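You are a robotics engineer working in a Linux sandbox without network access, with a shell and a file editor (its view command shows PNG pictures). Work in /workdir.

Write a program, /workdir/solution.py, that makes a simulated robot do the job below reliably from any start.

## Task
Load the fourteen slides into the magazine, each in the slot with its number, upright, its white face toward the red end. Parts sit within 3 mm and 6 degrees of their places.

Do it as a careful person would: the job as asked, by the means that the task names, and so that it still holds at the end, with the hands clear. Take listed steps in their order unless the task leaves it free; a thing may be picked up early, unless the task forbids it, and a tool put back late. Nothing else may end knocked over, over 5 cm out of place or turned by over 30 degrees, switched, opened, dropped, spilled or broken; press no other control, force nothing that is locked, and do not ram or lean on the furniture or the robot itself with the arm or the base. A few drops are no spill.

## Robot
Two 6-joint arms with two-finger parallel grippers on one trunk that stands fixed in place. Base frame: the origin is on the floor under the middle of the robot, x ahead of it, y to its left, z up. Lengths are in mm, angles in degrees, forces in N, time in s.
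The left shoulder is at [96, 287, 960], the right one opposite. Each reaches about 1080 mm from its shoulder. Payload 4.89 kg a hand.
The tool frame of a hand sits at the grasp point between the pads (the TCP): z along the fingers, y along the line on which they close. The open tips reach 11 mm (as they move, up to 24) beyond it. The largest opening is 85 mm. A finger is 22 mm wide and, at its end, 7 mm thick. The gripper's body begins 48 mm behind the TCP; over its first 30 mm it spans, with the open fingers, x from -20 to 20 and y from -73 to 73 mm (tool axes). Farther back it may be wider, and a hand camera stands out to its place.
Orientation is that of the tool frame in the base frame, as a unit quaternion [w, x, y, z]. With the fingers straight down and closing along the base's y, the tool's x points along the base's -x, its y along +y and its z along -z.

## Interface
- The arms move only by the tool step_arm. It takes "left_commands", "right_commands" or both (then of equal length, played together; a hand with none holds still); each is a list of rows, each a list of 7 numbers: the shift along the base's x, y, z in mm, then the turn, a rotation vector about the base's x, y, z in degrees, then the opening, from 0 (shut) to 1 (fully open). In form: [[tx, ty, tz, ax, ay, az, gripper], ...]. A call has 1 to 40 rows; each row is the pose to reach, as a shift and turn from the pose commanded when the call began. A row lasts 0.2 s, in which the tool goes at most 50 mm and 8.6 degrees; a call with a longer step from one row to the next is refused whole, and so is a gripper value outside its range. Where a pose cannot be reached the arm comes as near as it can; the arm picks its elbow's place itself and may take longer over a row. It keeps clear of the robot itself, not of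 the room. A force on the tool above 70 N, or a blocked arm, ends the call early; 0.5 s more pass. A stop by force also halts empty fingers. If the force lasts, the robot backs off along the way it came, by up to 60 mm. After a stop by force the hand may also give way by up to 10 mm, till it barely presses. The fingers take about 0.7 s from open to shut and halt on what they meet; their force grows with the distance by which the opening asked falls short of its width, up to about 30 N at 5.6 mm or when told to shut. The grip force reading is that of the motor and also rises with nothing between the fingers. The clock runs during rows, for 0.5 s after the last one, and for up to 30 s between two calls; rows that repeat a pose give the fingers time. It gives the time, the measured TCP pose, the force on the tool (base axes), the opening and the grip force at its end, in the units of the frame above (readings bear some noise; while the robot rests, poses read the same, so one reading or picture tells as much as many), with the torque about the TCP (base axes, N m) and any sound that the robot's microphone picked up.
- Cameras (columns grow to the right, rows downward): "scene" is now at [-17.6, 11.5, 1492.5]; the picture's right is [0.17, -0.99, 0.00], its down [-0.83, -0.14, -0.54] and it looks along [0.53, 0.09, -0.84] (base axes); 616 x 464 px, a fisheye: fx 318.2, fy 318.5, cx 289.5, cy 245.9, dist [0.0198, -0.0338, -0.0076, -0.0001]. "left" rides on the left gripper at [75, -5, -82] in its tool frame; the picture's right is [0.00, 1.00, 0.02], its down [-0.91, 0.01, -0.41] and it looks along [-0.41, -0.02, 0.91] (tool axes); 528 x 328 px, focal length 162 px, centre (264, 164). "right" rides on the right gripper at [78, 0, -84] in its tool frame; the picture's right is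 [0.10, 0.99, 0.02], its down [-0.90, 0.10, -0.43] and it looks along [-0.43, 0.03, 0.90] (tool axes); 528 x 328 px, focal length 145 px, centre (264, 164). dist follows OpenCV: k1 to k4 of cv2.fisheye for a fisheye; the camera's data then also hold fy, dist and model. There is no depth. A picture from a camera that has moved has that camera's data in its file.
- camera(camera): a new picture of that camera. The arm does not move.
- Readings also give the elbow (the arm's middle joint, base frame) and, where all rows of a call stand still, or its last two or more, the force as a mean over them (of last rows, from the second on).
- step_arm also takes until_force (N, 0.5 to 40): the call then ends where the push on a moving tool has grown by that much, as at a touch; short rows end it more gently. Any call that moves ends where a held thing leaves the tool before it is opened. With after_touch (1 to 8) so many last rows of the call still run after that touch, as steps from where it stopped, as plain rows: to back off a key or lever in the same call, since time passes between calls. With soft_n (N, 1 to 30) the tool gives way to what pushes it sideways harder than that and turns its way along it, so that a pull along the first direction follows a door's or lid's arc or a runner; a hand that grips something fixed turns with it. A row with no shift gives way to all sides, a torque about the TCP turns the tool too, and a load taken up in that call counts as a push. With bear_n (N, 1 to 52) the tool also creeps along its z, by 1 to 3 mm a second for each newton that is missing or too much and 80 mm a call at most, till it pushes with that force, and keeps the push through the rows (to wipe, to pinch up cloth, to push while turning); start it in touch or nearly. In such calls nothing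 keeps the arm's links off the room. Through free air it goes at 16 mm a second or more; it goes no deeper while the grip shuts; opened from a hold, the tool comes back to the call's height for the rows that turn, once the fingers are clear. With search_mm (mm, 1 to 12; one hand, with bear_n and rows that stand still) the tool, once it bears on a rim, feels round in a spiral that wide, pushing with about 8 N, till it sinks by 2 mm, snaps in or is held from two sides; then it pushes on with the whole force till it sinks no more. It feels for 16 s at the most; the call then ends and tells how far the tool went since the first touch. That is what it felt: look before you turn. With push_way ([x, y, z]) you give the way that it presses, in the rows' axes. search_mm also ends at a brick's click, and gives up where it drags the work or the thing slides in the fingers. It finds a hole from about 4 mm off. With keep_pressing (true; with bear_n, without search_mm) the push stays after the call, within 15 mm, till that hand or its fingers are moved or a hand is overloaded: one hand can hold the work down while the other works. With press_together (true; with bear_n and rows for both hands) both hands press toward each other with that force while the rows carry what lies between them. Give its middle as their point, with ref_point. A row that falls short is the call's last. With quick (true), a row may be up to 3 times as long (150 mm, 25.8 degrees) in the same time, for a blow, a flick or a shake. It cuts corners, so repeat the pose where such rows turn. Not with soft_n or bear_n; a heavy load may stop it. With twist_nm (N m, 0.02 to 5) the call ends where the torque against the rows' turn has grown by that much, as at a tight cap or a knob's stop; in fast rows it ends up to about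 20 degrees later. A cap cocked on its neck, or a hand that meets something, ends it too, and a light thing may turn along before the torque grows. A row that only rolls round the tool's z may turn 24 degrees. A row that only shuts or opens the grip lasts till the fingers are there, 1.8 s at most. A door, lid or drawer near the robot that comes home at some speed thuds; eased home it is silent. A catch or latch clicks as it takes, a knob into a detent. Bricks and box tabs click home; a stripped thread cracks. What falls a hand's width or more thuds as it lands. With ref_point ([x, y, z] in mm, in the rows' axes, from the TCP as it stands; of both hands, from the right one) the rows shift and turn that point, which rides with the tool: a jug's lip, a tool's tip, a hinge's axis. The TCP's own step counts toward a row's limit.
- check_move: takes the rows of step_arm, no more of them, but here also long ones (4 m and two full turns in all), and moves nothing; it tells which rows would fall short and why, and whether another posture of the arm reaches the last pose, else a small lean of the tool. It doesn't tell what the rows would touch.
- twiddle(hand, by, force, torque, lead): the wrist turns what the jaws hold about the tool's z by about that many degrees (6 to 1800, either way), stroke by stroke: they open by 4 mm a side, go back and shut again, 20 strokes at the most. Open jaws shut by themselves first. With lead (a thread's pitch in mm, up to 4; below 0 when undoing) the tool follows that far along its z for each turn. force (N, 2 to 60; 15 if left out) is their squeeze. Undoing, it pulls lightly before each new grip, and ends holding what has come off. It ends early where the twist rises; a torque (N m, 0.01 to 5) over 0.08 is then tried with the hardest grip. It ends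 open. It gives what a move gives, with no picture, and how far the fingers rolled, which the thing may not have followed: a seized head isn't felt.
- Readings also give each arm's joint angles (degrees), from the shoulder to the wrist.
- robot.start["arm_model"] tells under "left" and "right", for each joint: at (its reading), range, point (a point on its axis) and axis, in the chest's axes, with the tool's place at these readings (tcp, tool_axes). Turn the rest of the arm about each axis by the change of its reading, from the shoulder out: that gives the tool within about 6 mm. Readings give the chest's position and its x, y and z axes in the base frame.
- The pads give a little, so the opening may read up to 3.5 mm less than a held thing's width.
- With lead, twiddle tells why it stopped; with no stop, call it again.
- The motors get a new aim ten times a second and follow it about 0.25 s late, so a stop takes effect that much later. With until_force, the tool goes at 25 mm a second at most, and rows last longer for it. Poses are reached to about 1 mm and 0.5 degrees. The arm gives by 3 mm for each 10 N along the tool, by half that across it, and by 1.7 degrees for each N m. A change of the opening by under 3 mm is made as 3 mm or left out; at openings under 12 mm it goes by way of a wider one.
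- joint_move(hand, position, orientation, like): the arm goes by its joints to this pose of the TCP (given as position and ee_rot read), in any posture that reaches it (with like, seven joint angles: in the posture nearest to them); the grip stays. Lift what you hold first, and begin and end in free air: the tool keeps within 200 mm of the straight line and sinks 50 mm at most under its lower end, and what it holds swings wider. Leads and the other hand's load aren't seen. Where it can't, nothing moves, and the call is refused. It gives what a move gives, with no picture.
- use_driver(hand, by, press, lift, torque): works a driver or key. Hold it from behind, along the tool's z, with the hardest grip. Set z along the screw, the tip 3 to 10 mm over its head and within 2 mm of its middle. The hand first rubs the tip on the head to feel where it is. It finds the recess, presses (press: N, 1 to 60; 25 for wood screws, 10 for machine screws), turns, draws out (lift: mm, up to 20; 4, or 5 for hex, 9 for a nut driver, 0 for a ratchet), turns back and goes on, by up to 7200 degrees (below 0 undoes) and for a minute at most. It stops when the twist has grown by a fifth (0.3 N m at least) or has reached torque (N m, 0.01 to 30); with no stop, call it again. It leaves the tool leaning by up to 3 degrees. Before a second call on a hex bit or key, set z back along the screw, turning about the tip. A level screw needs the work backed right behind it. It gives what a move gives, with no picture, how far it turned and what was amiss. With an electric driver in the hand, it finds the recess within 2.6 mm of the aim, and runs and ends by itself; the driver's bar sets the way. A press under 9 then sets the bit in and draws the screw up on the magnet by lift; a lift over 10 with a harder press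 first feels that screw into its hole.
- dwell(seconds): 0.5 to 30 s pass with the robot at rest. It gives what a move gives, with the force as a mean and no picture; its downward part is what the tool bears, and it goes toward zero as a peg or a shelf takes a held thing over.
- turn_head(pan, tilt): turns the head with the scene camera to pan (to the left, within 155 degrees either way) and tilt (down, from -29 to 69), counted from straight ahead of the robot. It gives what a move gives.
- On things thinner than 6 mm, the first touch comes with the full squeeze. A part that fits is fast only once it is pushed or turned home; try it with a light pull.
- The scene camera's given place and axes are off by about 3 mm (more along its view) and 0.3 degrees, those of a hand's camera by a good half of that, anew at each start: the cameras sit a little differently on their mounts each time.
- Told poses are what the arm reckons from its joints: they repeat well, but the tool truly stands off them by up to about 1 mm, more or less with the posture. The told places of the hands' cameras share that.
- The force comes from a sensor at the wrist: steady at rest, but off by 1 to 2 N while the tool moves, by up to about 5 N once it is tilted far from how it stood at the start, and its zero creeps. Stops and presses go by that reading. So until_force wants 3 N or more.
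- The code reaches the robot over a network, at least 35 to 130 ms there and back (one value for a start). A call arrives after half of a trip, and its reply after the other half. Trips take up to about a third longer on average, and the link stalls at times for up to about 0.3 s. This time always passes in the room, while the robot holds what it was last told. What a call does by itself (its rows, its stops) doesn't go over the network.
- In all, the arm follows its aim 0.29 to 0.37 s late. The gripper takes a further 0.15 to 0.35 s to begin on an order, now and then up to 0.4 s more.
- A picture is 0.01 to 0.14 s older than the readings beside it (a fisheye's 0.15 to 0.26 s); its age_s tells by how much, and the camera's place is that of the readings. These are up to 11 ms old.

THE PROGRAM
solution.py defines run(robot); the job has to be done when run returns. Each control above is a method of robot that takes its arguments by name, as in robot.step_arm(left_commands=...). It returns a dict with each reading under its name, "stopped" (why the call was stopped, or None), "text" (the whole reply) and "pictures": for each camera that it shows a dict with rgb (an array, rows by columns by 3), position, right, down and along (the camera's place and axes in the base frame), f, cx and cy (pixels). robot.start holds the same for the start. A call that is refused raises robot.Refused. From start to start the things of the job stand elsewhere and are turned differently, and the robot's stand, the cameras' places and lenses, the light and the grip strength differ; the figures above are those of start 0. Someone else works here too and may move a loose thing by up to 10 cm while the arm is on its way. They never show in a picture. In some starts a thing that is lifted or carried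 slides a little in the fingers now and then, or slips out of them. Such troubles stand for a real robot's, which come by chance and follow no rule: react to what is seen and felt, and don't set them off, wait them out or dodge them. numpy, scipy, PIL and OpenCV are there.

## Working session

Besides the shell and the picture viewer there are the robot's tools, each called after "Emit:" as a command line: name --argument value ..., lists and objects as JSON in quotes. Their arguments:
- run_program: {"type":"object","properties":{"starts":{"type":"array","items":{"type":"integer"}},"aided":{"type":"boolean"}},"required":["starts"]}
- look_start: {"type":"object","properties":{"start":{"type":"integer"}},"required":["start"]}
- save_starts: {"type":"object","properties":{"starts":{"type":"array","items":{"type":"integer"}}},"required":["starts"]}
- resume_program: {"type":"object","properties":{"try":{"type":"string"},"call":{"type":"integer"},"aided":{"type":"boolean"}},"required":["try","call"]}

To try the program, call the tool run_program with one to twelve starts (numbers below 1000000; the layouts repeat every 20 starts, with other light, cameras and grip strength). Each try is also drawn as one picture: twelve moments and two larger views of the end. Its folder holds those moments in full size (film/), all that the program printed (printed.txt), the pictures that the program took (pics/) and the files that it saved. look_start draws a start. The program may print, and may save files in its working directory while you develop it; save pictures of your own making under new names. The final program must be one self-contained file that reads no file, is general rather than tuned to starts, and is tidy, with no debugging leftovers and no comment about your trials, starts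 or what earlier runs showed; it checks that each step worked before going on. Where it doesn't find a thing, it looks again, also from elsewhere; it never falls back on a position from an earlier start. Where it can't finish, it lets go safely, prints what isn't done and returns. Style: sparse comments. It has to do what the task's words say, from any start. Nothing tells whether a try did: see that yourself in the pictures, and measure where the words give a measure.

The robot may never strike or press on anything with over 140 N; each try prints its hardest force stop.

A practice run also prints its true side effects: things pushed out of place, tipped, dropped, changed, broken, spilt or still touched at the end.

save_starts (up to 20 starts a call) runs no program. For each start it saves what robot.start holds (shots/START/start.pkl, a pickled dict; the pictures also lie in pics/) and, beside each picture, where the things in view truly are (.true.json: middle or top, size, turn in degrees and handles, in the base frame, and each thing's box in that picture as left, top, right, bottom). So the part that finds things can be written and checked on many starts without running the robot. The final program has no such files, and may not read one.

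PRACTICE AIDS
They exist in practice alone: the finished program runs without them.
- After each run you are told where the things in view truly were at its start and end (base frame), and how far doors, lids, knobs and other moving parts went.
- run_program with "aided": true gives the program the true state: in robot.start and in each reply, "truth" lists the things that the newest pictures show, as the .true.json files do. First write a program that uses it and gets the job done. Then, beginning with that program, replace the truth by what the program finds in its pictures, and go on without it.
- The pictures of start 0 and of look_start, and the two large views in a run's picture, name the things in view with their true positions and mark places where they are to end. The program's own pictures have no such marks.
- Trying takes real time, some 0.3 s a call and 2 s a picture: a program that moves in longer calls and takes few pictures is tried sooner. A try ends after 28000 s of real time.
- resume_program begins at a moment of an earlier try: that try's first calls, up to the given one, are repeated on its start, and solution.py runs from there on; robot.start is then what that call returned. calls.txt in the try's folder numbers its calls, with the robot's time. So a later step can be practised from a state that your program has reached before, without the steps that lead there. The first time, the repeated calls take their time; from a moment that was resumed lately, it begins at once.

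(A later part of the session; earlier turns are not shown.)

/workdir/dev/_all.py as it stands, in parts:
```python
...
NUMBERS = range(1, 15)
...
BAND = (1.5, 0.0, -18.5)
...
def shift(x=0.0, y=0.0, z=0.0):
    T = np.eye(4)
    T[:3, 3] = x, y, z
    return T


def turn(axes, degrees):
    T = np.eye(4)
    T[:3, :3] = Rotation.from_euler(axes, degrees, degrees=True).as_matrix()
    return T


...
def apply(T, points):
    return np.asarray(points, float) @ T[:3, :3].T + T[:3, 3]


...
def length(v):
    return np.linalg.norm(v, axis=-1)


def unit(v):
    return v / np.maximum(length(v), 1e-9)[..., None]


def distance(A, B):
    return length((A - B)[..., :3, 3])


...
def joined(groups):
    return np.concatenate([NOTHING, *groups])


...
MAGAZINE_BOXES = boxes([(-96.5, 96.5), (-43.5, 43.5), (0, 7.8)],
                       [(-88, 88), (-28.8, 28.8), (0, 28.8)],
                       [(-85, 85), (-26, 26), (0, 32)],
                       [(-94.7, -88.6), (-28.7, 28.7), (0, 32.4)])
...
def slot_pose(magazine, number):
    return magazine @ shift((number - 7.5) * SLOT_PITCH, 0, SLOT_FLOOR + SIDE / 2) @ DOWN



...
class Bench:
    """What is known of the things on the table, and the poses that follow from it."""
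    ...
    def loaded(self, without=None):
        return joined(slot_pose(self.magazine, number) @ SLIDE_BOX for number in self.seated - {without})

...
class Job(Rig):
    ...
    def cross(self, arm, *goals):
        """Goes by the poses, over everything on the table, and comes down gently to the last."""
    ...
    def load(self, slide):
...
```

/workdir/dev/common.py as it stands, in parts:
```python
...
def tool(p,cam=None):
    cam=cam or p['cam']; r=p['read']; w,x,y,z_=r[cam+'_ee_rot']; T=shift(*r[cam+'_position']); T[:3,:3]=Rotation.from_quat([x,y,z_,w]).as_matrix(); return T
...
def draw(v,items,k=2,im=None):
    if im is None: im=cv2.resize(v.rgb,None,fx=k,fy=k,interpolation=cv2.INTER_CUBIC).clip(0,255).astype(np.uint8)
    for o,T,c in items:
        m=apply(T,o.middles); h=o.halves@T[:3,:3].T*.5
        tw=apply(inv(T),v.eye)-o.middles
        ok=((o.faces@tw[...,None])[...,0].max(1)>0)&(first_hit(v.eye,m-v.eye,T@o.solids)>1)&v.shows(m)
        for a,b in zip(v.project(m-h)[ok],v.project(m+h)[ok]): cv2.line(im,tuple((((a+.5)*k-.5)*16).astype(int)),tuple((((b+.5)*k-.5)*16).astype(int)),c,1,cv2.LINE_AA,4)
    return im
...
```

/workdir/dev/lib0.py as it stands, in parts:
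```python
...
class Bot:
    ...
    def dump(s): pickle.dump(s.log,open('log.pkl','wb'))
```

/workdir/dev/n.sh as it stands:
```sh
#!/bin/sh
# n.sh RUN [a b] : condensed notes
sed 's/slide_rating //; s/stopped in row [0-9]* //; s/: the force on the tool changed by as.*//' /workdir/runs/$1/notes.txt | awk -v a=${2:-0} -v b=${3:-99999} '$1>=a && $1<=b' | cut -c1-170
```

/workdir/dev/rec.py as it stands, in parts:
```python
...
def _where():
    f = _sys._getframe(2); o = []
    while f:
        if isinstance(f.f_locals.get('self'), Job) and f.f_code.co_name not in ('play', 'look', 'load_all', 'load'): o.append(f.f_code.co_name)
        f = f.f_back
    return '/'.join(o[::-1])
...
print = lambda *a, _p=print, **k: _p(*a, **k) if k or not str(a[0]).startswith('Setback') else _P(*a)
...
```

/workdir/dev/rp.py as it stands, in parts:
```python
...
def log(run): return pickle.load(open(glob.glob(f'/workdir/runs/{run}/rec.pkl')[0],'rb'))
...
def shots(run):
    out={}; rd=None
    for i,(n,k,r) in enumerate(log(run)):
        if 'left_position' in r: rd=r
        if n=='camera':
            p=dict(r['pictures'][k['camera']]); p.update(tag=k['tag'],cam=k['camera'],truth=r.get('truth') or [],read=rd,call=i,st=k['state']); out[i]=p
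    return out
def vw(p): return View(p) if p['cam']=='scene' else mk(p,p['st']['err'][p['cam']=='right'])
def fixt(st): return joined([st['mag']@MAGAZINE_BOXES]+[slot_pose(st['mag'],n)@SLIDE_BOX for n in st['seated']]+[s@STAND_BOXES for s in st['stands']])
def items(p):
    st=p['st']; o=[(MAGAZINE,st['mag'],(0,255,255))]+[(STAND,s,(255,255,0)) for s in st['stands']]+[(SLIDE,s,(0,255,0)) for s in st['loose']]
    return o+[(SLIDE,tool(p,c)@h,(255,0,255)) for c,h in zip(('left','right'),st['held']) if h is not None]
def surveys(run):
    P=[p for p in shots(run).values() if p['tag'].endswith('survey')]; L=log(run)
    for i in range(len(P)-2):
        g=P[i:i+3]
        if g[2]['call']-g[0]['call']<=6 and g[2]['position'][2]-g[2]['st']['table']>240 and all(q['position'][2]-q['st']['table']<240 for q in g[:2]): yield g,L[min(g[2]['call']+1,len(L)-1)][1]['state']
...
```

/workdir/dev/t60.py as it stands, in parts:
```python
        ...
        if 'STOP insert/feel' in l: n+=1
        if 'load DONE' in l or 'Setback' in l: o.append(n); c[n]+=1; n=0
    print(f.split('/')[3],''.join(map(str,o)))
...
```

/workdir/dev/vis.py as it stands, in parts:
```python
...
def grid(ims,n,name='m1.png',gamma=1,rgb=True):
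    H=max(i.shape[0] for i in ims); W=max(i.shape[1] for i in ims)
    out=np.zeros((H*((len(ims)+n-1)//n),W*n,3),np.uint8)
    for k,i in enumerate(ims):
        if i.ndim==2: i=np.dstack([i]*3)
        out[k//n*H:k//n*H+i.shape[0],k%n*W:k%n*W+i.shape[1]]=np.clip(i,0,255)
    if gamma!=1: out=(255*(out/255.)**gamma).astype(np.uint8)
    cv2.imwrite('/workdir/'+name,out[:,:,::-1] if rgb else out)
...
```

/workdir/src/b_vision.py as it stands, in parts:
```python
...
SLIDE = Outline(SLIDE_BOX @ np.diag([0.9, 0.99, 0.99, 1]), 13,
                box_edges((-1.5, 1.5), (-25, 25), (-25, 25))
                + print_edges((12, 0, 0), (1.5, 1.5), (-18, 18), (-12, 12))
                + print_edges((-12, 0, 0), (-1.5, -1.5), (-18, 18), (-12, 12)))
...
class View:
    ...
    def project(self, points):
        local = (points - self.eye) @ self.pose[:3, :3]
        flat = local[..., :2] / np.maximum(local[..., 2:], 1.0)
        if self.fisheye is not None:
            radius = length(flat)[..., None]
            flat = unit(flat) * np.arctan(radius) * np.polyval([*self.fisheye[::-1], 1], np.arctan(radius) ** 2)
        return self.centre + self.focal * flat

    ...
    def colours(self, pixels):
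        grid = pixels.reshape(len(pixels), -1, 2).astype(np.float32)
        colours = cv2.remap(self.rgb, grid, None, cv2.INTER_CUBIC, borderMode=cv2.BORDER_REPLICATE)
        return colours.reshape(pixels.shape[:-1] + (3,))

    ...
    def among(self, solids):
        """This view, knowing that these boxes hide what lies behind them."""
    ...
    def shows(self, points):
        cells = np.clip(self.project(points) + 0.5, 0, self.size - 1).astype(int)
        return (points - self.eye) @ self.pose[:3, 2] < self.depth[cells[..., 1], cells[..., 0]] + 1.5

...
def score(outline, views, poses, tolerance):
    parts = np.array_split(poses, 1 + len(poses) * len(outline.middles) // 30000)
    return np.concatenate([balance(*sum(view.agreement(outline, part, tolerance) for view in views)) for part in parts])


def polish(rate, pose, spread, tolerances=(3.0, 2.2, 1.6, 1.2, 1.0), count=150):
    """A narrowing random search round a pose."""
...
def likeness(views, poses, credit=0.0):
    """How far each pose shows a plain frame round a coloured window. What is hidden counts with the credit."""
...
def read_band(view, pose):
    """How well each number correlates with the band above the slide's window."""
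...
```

Emit:
run_program --starts '[7777,15000,91206,57,33108]'

```text
start 7777: the program ran to its end; ended at 918 s after 490 calls; force stops 0; side effects: none; picture: runs/039_start7777/film.png
truly, at the start (base frame, mm): slide magazine middle [680.0, 346.0, 761.0], turned -134.0 degrees; mounted slide middle [682.0, 585.0, 791.0], turned 84.0 degrees; mounted slide middle [617.0, 591.0, 779.0], turned 84.0 degrees; mounted slide middle [690.0, 662.0, 791.0], turned 84.0 degrees; mounted slide middle [636.0, 667.0, 778.0], turned 86.0 degrees; mounted slide middle [763.0, 733.0, 803.0], turned 84.0 degrees; mounted slide middle [747.0, 578.0, 803.0], turned 84.0 degrees; mounted slide middle [738.0, 66.0, 791.0], turned 91.0 degrees; mounted slide middle [686.0, 65.0, 778.0], turned 87.0 degrees; mounted slide middle [689.0, 155.0, 778.0], turned -101.0 degrees; mounted slide middle [803.0, 67.0, 803.0], turned 91.0 degrees; mounted slide middle [802.0, 145.0, 803.0], turned 91.0 degrees; mounted slide middle [737.0, 144.0, 791.0], turned -89.0 degrees; mounted slide middle [739.0, -12.0, 791.0], turned 91.0 degrees; sorting stand middle [690.0, 662.0, 766.0], turned -96.0 degrees; sorting stand middle [738.0, 66.0, 766.0], turned -89.0 degrees
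truly, at the end (base frame, mm): slide magazine middle [680.0, 346.0, 761.0], turned -134.0 degrees; mounted slide middle [667.0, 333.0, 780.0], turned 136.0 degrees; mounted slide middle [726.0, 393.0, 780.0], turned 136.0 degrees; mounted slide middle [625.0, 290.0, 780.0], turned 136.0 degrees; mounted slide middle [692.0, 358.0, 780.0], turned 136.0 degrees; mounted slide middle [650.0, 316.0, 780.0], turned 136.0 degrees; mounted slide middle [709.0, 376.0, 780.0], turned 136.0 degrees; mounted slide middle [634.0, 298.0, 780.0], turned 136.0 degrees; mounted slide middle [684.0, 350.0, 780.0], turned 136.0 degrees; mounted slide middle [642.0, 307.0, 780.0], turned 136.0 degrees; mounted slide middle [735.0, 401.0, 780.0], turned 135.0 degrees; mounted slide middle [700.0, 367.0, 780.0], turned 136.0 degrees; mounted slide middle [718.0, 384.0, 780.0], turned 136.0 degrees; mounted slide middle [658.0, 324.0, 780.0], turned 136.0 degrees; mounted slide middle [675.0, 342.0, 780.0], turned 136.0 degrees
All slides are in their slots.
setbacks 0 round 0 MB 448

start 15000: the program ran to its end; ended at 1834 s after 920 calls; force stops 0; side effects: none; picture: runs/039_start15000/film.png
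truly, at the start (base frame, mm): slide magazine middle [772.0, 113.0, 756.0], turned -178.0 degrees; mounted slide middle [940.0, -138.0, 798.0], turned -117.0 degrees; mounted slide middle [888.0, 553.0, 786.0], turned 59.0 degrees; mounted slide middle [751.0, 453.0, 774.0], turned 59.0 degrees; mounted slide middle [882.0, -109.0, 786.0], turned 63.0 degrees; mounted slide middle [807.0, 419.0, 786.0], turned 59.0 degrees; mounted slide middle [786.0, 538.0, 773.0], turned -115.0 degrees; mounted slide middle [847.0, -179.0, 786.0], turned 63.0 degrees; mounted slide middle [943.0, 519.0, 798.0], turned 59.0 degrees; mounted slide middle [847.0, 486.0, 786.0], turned -121.0 degrees; mounted slide middle [810.0, -75.0, 773.0], turned -114.0 degrees; mounted slide middle [863.0, 386.0, 798.0], turned 59.0 degrees; mounted slide middle [975.0, -68.0, 798.0], turned -116.0 degrees; mounted slide middle [916.0, -39.0, 786.0], turned -116.0 degrees; mounted slide middle [858.0, -11.0, 774.0], turned 64.0 degrees; sorting stand middle [847.0, 486.0, 761.0], turned -121.0 degrees
truly, at the end (base frame, mm): slide magazine middle [772.0, 113.0, 756.0], turned -178.0 degrees; mounted slide middle [753.0, 112.0, 776.0], turned 92.0 degrees; mounted slide middle [751.0, -7.0, 741.0], turned 180.0 degrees; mounted slide middle [694.0, 110.0, 776.0], turned 92.0 degrees; mounted slide middle [718.0, 110.0, 776.0], turned 92.0 degrees; mounted slide middle [849.0, 115.0, 776.0], turned 92.0 degrees; mounted slide middle [826.0, 115.0, 776.0], turned 93.0 degrees
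All slides are in their slots.
setbacks 2 round 1 MB 503

start 91206: the program ran to its end; ended at 705 s after 434 calls; force stops 0; side effects: none; picture: runs/039_start91206/film.png
truly, at the start (base frame, mm): slide magazine middle [634.0, 104.0, 753.0], turned 88.0 degrees; mounted slide middle [740.0, -93.0, 795.0], turned 81.0 degrees; mounted slide middle [706.0, 359.0, 783.0], turned 93.0 degrees; mounted slide middle [767.0, 440.0, 795.0], turned -87.0 degrees; mounted slide middle [655.0, 342.0, 770.0], turned -89.0 degrees; mounted slide middle [710.0, 281.0, 783.0], turned 93.0 degrees; mounted slide middle [775.0, 284.0, 795.0], turned 93.0 degrees; mounted slide middle [676.0, -83.0, 783.0], turned -99.0 degrees; mounted slide middle [599.0, -149.0, 771.0], turned 81.0 degrees; mounted slide middle [602.0, -71.0, 770.0], turned 80.0 degrees; mounted slide middle [702.0, 437.0, 783.0], turned -87.0 degrees; mounted slide middle [663.0, -160.0, 783.0], turned 81.0 degrees; mounted slide middle [658.0, 268.0, 770.0], turned -83.0 degrees; mounted slide middle [727.0, -170.0, 795.0], turned -99.0 degrees; mounted slide middle [651.0, -237.0, 783.0], turned -99.0 degrees; sorting stand middle [663.0, -160.0, 758.0], turned -99.0 degrees
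truly, at the end (base frame, mm): slide magazine middle [634.0, 104.0, 753.0], turned 88.0 degrees; mounted slide middle [634.0, 122.0, 773.0], turned -2.0 degrees; mounted slide middle [631.0, 38.0, 773.0], turned -2.0 degrees; mounted slide middle [635.0, 182.0, 773.0], turned -1.0 degrees; mounted slide middle [634.0, 86.0, 773.0], turned -2.0 degrees; mounted slide middle [636.0, 146.0, 773.0], turned -2.0 degrees; mounted slide middle [632.0, 62.0, 773.0], turned -1.0 degrees; mounted slide middle [636.0, 170.0, 773.0], turned -2.0 degrees; mounted slide middle [634.0, 98.0, 773.0], turned -2.0 degrees; mounted slide middle [635.0, 158.0, 773.0], turned -2.0 degrees; mounted slide middle [631.0, 26.0, 773.0], turned -1.0 degrees; mounted slide middle [633.0, 74.0, 773.0], turned -2.0 degrees; mounted slide middle [633.0, 50.0, 773.0], turned -2.0 degrees; mounted slide middle [635.0, 134.0, 773.0], turned -1.0 degrees; mounted slide middle [634.0, 109.0, 773.0], turned -2.0 degrees
All slides are in their slots.
setbacks 0 round 0 MB 430

start 57: the program ran to its end; ended at 1114 s after 589 calls; force stops 0; side effects: none; picture: runs/039_start57/film.png
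truly, at the start (base frame, mm): slide magazine middle [680.0, 346.0, 761.0], turned -134.0 degrees; mounted slide middle [682.0, 585.0, 791.0], turned 84.0 degrees; mounted slide middle [617.0, 591.0, 779.0], turned 84.0 degrees; mounted slide middle [698.0, 740.0, 791.0], turned 84.0 degrees; mounted slide middle [690.0, 662.0, 791.0], turned 84.0 degrees; mounted slide middle [636.0, 667.0, 778.0], turned 86.0 degrees; mounted slide middle [763.0, 733.0, 803.0], turned 84.0 degrees; mounted slide middle [747.0, 578.0, 803.0], turned 84.0 degrees; mounted slide middle [738.0, 66.0, 791.0], turned 91.0 degrees; mounted slide middle [686.0, 65.0, 778.0], turned 87.0 degrees; mounted slide middle [689.0, 155.0, 778.0], turned -101.0 degrees; mounted slide middle [803.0, 67.0, 803.0], turned 91.0 degrees; mounted slide middle [802.0, 145.0, 803.0], turned 91.0 degrees; mounted slide middle [737.0, 144.0, 791.0], turned -89.0 degrees; mounted slide middle [739.0, -12.0, 791.0], turned 91.0 degrees; sorting stand middle [738.0, 66.0, 766.0], turned -89.0 degrees
truly, at the end (base frame, mm): slide magazine middle [680.0, 346.0, 761.0], turned -134.0 degrees; mounted slide middle [667.0, 333.0, 780.0], turned 136.0 degrees; mounted slide middle [726.0, 392.0, 780.0], turned 136.0 degrees; mounted slide middle [625.0, 290.0, 780.0], turned 136.0 degrees; mounted slide middle [693.0, 358.0, 780.0], turned 136.0 degrees; mounted slide middle [650.0, 315.0, 780.0], turned 136.0 degrees; mounted slide middle [710.0, 375.0, 780.0], turned 136.0 degrees; mounted slide middle [633.0, 299.0, 780.0], turned 136.0 degrees; mounted slide middle [684.0, 350.0, 780.0], turned 136.0 degrees; mounted slide middle [642.0, 308.0, 780.0], turned 136.0 degrees; mounted slide middle [700.0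, 367.0, 780.0], turned 136.0 degrees; mounted slide middle [718.0, 384.0, 780.0], turned 136.0 degrees; mounted slide middle [659.0, 324.0, 780.0], turned 136.0 degrees; mounted slide middle [676.0, 341.0, 780.0], turned 136.0 degrees
All slides are in their slots.
setbacks 1 round 0 MB 483

start 33108: the program ran to its end; ended at 726 s after 437 calls; force stops 0; side effects: none; picture: runs/039_start33108/film.png
truly, at the start (base frame, mm): slide magazine middle [703.0, 55.0, 766.0], turned -9.0 degrees; mounted slide middle [941.0, 208.0, 809.0], turned 96.0 degrees; mounted slide middle [830.0, -151.0, 797.0], turned -91.0 degrees; mounted slide middle [812.0, 196.0, 785.0], turned 96.0 degrees; mounted slide middle [749.0, -150.0, 784.0], turned -91.0 degrees; mounted slide middle [753.0, -247.0, 784.0], turned -89.0 degrees; mounted slide middle [828.0, -229.0, 797.0], turned -91.0 degrees; mounted slide middle [926.0, 363.0, 809.0], turned -84.0 degrees; mounted slide middle [893.0, -230.0, 809.0], turned -91.0 degrees; mounted slide middle [789.0, 283.0, 784.0], turned 87.0 degrees; mounted slide middle [862.0, 357.0, 797.0], turned -84.0 degrees; mounted slide middle [827.0, -307.0, 797.0], turned 89.0 degrees; mounted slide middle [877.0, 202.0, 797.0], turned -84.0 degrees; mounted slide middle [895.0, -152.0, 809.0], turned 89.0 degrees; mounted slide middle [869.0, 279.0, 797.0], turned 96.0 degrees; sorting stand middle [828.0, -229.0, 772.0], turned -91.0 degrees
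truly, at the end (base frame, mm): slide magazine middle [703.0, 55.0, 766.0], turned -9.0 degrees; mounted slide middle [721.0, 52.0, 786.0], turned -99.0 degrees; mounted slide middle [638.0, 66.0, 786.0], turned -99.0 degrees; mounted slide middle [780.0, 42.0, 786.0], turned -99.0 degrees; mounted slide middle [685.0, 58.0, 786.0], turned -99.0 degrees; mounted slide middle [744.0, 48.0, 786.0], turned -99.0 degrees; mounted slide middle [662.0, 62.0, 786.0], turned -99.0 degrees; mounted slide middle [768.0, 44.0, 786.0], turned -99.0 degrees; mounted slide middle [697.0, 56.0, 786.0], turned -99.0 degrees; mounted slide middle [756.0, 46.0, 786.0], turned -99.0 degrees; mounted slide middle [626.0, 68.0, 786.0], turned -99.0 degrees; mounted slide middle [673.0, 59.0, 786.0], turned -99.0 degrees; mounted slide middle [650.0, 64.0, 786.0], turned -99.0 degrees; mounted slide middle [732.0, 49.0, 786.0], turned -100.0 degrees; mounted slide middle [709.0, 54.0, 786.0], turned -99.0 degrees
All slides are in their slots.
setbacks 0 round 0 MB 436
```

```bash
cd /workdir/dev && grep -h "find_mount\|find_flat\|Setback" ../runs/039_start{7777,57,91206,33108}/notes.txt | cut -c1-80; echo; grep "find_mount\|find_flat\|Setback\|DONE\|inspect" ../runs/039_start15000/notes.txt | cut -c1-80 | tr '\n' ';' | sed 's/  */ /g; s/load DONE/D/g'; python - <<'E'
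from rp import *
run='039_start15000'; L=log(run); prev=set()
print()
for i,(n,k,r) in enumerate(L[1:],1):
    s=k['state']['seated']
    if s!=prev: print(i,'+',s-prev or '','-',prev-s or '',end='; ')
    prev=s
E
```

```text
23 find_mount_error 0.90 [-1.3 -2.5  0.6] n=5 
34 find_mount_error 0.81 [-3.4 -1.  -0.5] n=5 
23 find_mount_error 0.90 [ 0.4 -2.3 -1.4] n=5 
34 find_mount_error 0.60 [ 0.5  1.2 -1.3] n=5 
53 find_flat [array([830., 516.]), array([834., 512.]), array([835., 511.]), arr
404 Setback: a slide is not where it was seen
23 find_mount_error 0.79 [-0.6 -1.6  0.7] n=5 
34 find_mount_error 0.89 [-1.2  0.1 -1. ] n=5 
23 find_mount_error 0.93 [-1.2 -1.3 -1.3] n=5 
34 find_mount_error 0.89 [-4.4 -2.6 -2.5] n=5 

23 find_mount_error 0.91 [ 0.9 -1.9 1.1] n=5 ;34 find_mount_error 0.67 [-2.3 -0.3 3. ] n=5 ;76 D 1 t=166 ;102 D 2 t=215 ;117 Setback: the slide slipped out of the left hand;145 D 3 t=290 ;171 D 4 t=338 ;197 D 5 t=384 ;223 D 6 t=431 ;271 D 7 t=527 ;297 D 8 t=570 ;351 D 9 t=674 ;376 D 10 t=715 ;401 D 11 t=760 ;443 D 12 t=832 ;495 D 13 t=941 ;504 Setback: no handover brings the slide upright;539 inspect [1, 6, 7, 9, 11, 12, 13, 14] seated 13 loose 0 ;581 inspect [3, 4, 5, 6, 7, 8, 9, 10, 11, 12, 13, 14] seated 13 loose 0 ;617 inspect [14] seated 13 loose 0 ;657 inspect [4, 5, 6, 7, 8, 11, 12, 13, 14] seated 13 loose 0 ;699 inspect range(1, 15) seated 13 loose 0 ;737 inspect [4, 5, 6, 7, 8, 9, 11, 12, 13] seated 13 loose 0 ;765 inspect [12, 13, 14] seated 13 loose 0 ;875 inspect [1, 3, 4, 5, 6, 7, 8, 9, 12, 13] seated 13 loose 0 ;919 inspect range(1, 15) seated 14 loose 0 ;
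74 + {4} - ; 100 + {14} - ; 143 + {12} - ; 169 + {11} - ; 195 + {7} - ; 221 + {5} - ; 269 + {1} - ; 295 + {8} - ; 349 + {6} - ; 374 + {13} - ; 399 + {10} - ; 441 + {3} - ; 493 + {9} - ; 883 + {2} - ; 
```

```bash
cd /workdir/dev && ./n.sh 039_start15000 878 887; cat > t85.py <<'E'
from rp import *
run='039_start15000'; S=shots(run); ims=[]
p=S[882]; v=vw(p); seat=slot_pose(p['st']['mag'],2); im=draw(v,[],4); u=(v.project(apply(seat,BAND))*4).astype(int); cv2.circle(im,tuple(map(int,u)),3,(255,0,0)); im=np.pad(im,[(300,300),(300,300),(0,0)]); ims.append(im[u[1]+180:u[1]+420,u[0]+180:u[0]+420].copy())
T=shift(751,-7,p['st']['table']+1.5)@turn('y',-90)
for g,st in surveys(run):
    if g[0]['call']>504:
        V=[vw(p).among(fixt(p['st'])) for p in g]
        if sum(v.shows(T[None,:3,3])[0] for v in V)<2 or length(g[2]['position'][:2]-T[:2,3])>200: continue
        R=[polish(partial(score,SLIDE,[v]),T,(2,2,0,0,0,3)) for v in V]
        print(g[0]['call'],g[0]['cam'],' | '.join('%.2f L%.2f r%.2f'%(s,likeness([v],q[None])[0],max(read_band(v,q@turn('x',a))[1] for a in (0,180))) for v,(s,q) in zip(V,R)))
        if len(ims)<4:
          for v in V: im=draw(v,[],4); u=(v.project(T[:3,3])*4).astype(int).clip(-100,v.size*4+100); im=np.pad(im,[(300,300),(300,300),(0,0)]); ims.append(im[u[1]+180:u[1]+420,u[0]+180:u[0]+420].copy())
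grid(ims,4,gamma=1.5)
E
python t85.py
```

```text
879 fit mag 0.85 [-0.6 -0.1  0.1] 
879 read_band 1 0.95 0.93 
882 fit mag 0.83 [0.  0.1 0.1] 
882 read_band 5 0.75 0.74 
885 fit mag 0.88 [ 0.   0.  -0.1] 
885 read_band 3 0.94 0.90 
```

View /workdir/m1.png

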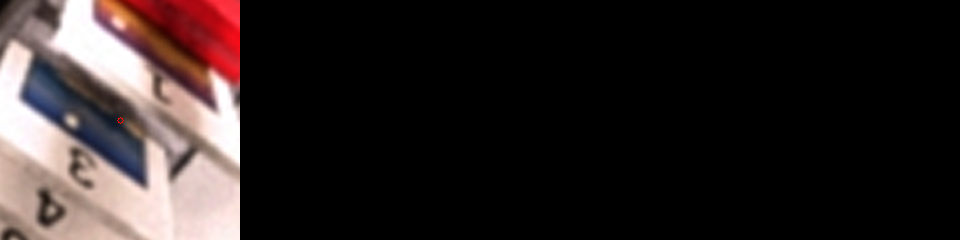

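```bash
cd /workdir/dev && sed -i "s/p\['tag'\].endswith('survey')\]; L/p['tag'].endswith(('survey','survey\/look_round'))]; L/" rp.py && python t85.py; cat > t86.py <<'E'
from rp import *
D=[]
for run in sys.argv[2:]:
    L=log(run); S=shots(run); n=0
    for i,p in S.items():
        if not p['tag'].endswith('read_slot') or i+1>=len(L): continue
        st=L[i+1][1]['state']; v=vw(p); T=tool(p); d=unit(np.r_[np.cross(T[:3,1],(0,0,1))[:2],0]); aim=v.eye+76*d
        slot=min(NUMBERS,key=lambda k:length(apply(slot_pose(st['mag'],k),BAND)[:2]-aim[:2])); n+=1
        if slot in st['seated'] and n>40 and n%3 and i!=882: continue
        for k in [slot]+[k for k in (slot-1,slot+1) if k in NUMBERS and k not in st['seated']]:
            seat=slot_pose(st['mag'],k); m=read_band(v,seat); b=Bench([]); b.magazine,b.seated=st['mag'],st['seated']
            hid=joined([b.magazine@MAGAZINE_BOXES,b.loaded(k)]); oc=score(SLIDE,[v.among(hid)],np.array([seat@shift(x) for x in (-1,0,1)]),1.).max()
            c=v.colours(v.project(apply(seat,[(1.5,y,z) for y in (-19,-15,15,19) for z in (-21,-18)]))).mean(-1)
            D.append((run,i,k,k in st['seated'] and (run,i,k)!=('039_start15000',882,2),m[k-1],m.max(),oc,c.min()/c.max(),any(distance(a,seat)<25 for a in st['loose'])))
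pickle.dump(D,open(sys.argv[1],'wb'))
E
(timeout 560 python t86.py s1.pkl 039_start15000 039_start7777 039_start57 039_start33108 035_start201 035_start203 031_start36 > /tmp/a.txt 2>&1 & timeout 560 python t86.py s2.pkl 038_start15000 038_start91206 034_start206 031_start77 030_start17 031_start18 031_start30 > /tmp/b.txt 2>&1; wait); cat /tmp/a.txt /tmp/b.txt; python - <<'E'
import pickle,numpy as np
np.set_printoptions(precision=2,suppress=True)
D=pickle.load(open('s1.pkl','rb'))+pickle.load(open('s2.pkl','rb'))
X=np.array([d[3:] for d in D],float); P=X[X[:,0]==1]; N=X[(X[:,0]==0)&(X[:,5]==0)]; print(len(P),len(N))
for n,j in (('match',1),('outline',3),('plain',4)): print(n,'pos',np.percentile(P[:,j],(0,.5,2,10,50)),'neg',np.percentile(N[:,j],(50,90,98,99.5,100)))
print('own-best',np.sort(P[:,1]-P[:,2])[:6])
for d in D:
    if not d[3] and not d[8] and d[4]>.6 or d[3] and d[4]<.8: print(d[:4],np.array(d[4:8]))
E
```

```text
417 168
match pos [0.89 0.9  0.91 0.93 0.96] neg [0.26 0.54 0.65 0.74 0.78]
outline pos [0.32 0.33 0.37 0.44 0.7 ] neg [0.48 0.64 0.73 0.75 0.75]
plain pos [0.56 0.67 0.72 0.84 0.93] neg [0.47 0.77 0.91 0.96 0.99]
own-best [-0.  0.  0.  0.  0.  0.]
('038_start15000', 1685, 1, False) [0.63 0.84 0.46 0.93]
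('038_start15000', 1688, 2, False) [0.73 0.77 0.44 0.85]
('038_start15000', 1691, 3, False) [0.66 0.73 0.42 0.8 ]
('038_start15000', 1691, 2, False) [0.78 0.8  0.45 0.82]
('038_start15000', 1697, 8, False) [0.71 0.75 0.55 0.99]
('034_start206', 373, 10, False) [0.62 0.64 0.28 0.28]
```

View /workdir/m1.png

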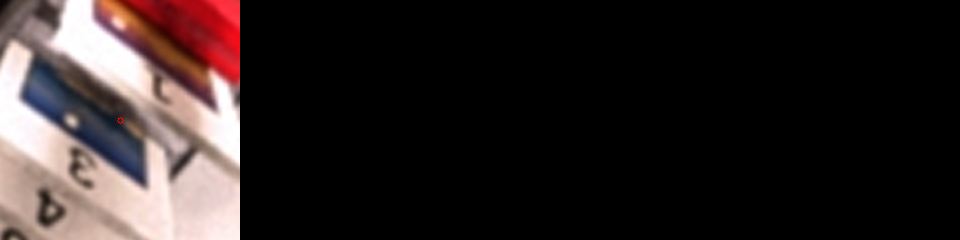

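```bash
cd /workdir/dev && ./n.sh 039_start15000 495 660 | grep "find_slides\|plan_\|STOP" | cut -c1-120 | head -16; python - <<'E'
from rp import *
run='039_start15000'; S=shots(run); ims=[]
T=shift(751,-7,S[882]['st']['table']+1.5)@turn('y',-90)
for i,p in S.items():
    if 504<i<880 and 'look_round' in p['tag'] and length(p['position'][:2]-T[:2,3])<230:
        v=vw(p).among(fixt(p['st']))
        if not v.shows(T[None,:3,3])[0]: continue
        s,q=polish(partial(score,SLIDE,[v]),T,(2,2,0,0,0,3))
        print(i,p['cam'][0],'%.2f L%.2f r%.2f'%(s,likeness([v],q[None])[0],max(read_band(v,q@turn('x',a))[1] for a in (0,180))),end=' | ')
        if len(ims)<6: im=draw(v,[],4); u=(v.project(T[:3,3])*4).astype(int).clip(-100,v.size*4+100); im=np.pad(im,[(300,300),(300,300),(0,0)]); ims.append(im[u[1]+200:u[1]+400,u[0]+200:u[0]+400].copy())
print(p['tag']); grid(ims,6,gamma=1.5)
E
grep -n "def surveys" -A2 rp.py
```

```text
495 plan_pick left [  0.    0.   15.5  69.3  69.3 -69.3] 62.0 slide [837. 403.  19.] n[-0.  0.  1.] z[-0.5 -0.8 -0. ] 
504 TROUBLE plan_handover no handover brings the slide upright
507 STOP let_go/feel (left hand)
515 find_slides [752.  -8.]:  
545 find_slides [772. 112.]:  
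587 find_slides [ 882. -109.]:  
594 find_slides [848. 486.]:  
601 find_slides [659. -68.]:  
607 find_slides [632. 150.]:  
614 find_slides [841. 176.]:  
624 find_slides [ 686. -287.]:  
630 find_slides [772. 113.]:  
511 r 0.28 L0.01 r0.28 | 513 r 0.31 L0.05 r0.10 | 515 r 0.29 L0.08 r0.18 | 541 r 0.41 L0.01 r0.17 | 543 r 0.24 L0.02 r0.33 | 585 r 0.34 L0.05 r0.50 | 601 r 0.39 L0.07 r0.68 | 607 r 0.31 L0.00 r-0.14 | 614 l 0.37 L0.00 r0.09 | 626 r 0.38 L0.01 r0.23 | 628 r 0.30 L0.00 r0.31 | 706 r 0.45 L0.01 r0.57 | 708 r 0.37 L0.07 r0.30 | 741 r 0.40 L0.01 r0.20 | 752 l 0.48 L0.00 r0.14 | 756 l 0.40 L0.00 r-0.03 | 770 r 0.36 L0.00 r0.24 | 772 r 0.32 L0.00 r0.05 | 778 r 0.29 L0.03 r0.05 | 840 r 0.41 L0.00 r0.59 | 842 r 0.35 L0.00 r0.43 | inspect/read_slot/snap
18:def surveys(run):
19-    P=[p for p in shots(run).values() if p['tag'].endswith(('survey','survey/look_round'))]; L=log(run)
20-    for i in range(len(P)-2):
```

View /workdir/m1.png

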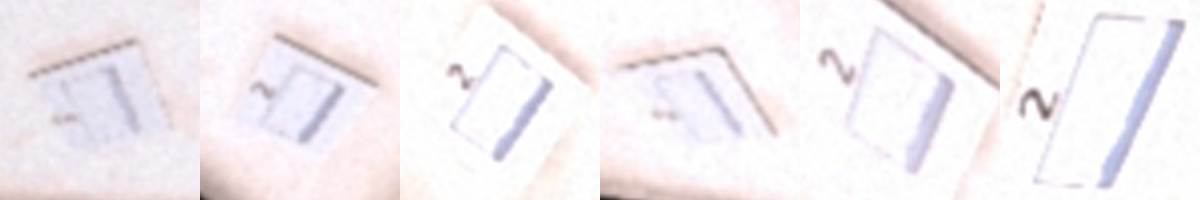

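```bash
cd /workdir/dev && sed -i "s/('play', 'look', /('play', 'look', 'snap', 'look_round', /" rec.py && sed -i "s/tag=k\['tag'\]/tag=k['tag'].replace('\/snap','').replace('\/look_round','')/" rp.py && python - <<'E'
from rp import *
run='039_start15000'; S=shots(run)
T=shift(751,-7,S[882]['st']['table']+1.5)@turn('z',90)@turn('y',-90)
for i,p in S.items():
    if 504<i<880 and p['tag'].endswith('survey') and length(p['position'][:2]-T[:2,3])<260:
        v=vw(p).among(fixt(p['st']))
        if not v.shows(T[None,:3,3])[0]: continue
        s,q=polish(partial(score,SLIDE,[v]),T,(2,2,0,0,0,3))
        print(i,p['cam'][0],'%.2f L%.2f r%.2f'%(s,likeness([v],q[None])[0],max(read_band(v,q@turn('x',a))[1] for a in (0,180))),end=' | ')
E
```

```text
511 r 0.42 L0.00 r0.93 | 513 r 0.38 L0.01 r0.82 | 515 r 0.36 L0.01 r0.22 | 541 r 0.50 L0.01 r0.38 | 543 r 0.31 L0.03 r0.92 | 585 r 0.34 L0.01 r0.17 | 597 r 0.22 L0.00 r0.44 | 601 r 0.51 L0.04 r0.78 | 605 r 0.25 L0.00 r0.30 | 607 r 0.41 L0.00 r0.78 | 610 l 0.57 L0.01 r0.82 | 614 l 0.66 L0.02 r0.90 | 620 r 0.41 L0.01 r0.42 | 626 r 0.49 L0.01 r0.18 | 628 r 0.42 L0.00 r0.24 | 706 r 0.58 L0.01 r0.96 | 708 r 0.49 L0.02 r0.82 | 741 r 0.59 L0.02 r0.97 | 752 l 0.68 L0.02 r0.95 | 756 l 0.61 L0.03 r0.92 | 770 r 0.33 L0.00 r0.22 | 772 r 0.42 L0.00 r0.68 | 774 r 0.33 L0.00 r0.75 | 776 r 0.63 L0.00 r0.86 | 778 r 0.38 L0.00 r0.53 | 840 r 0.51 L0.00 r0.78 | 842 r 0.55 L0.03 r0.74 | 
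```

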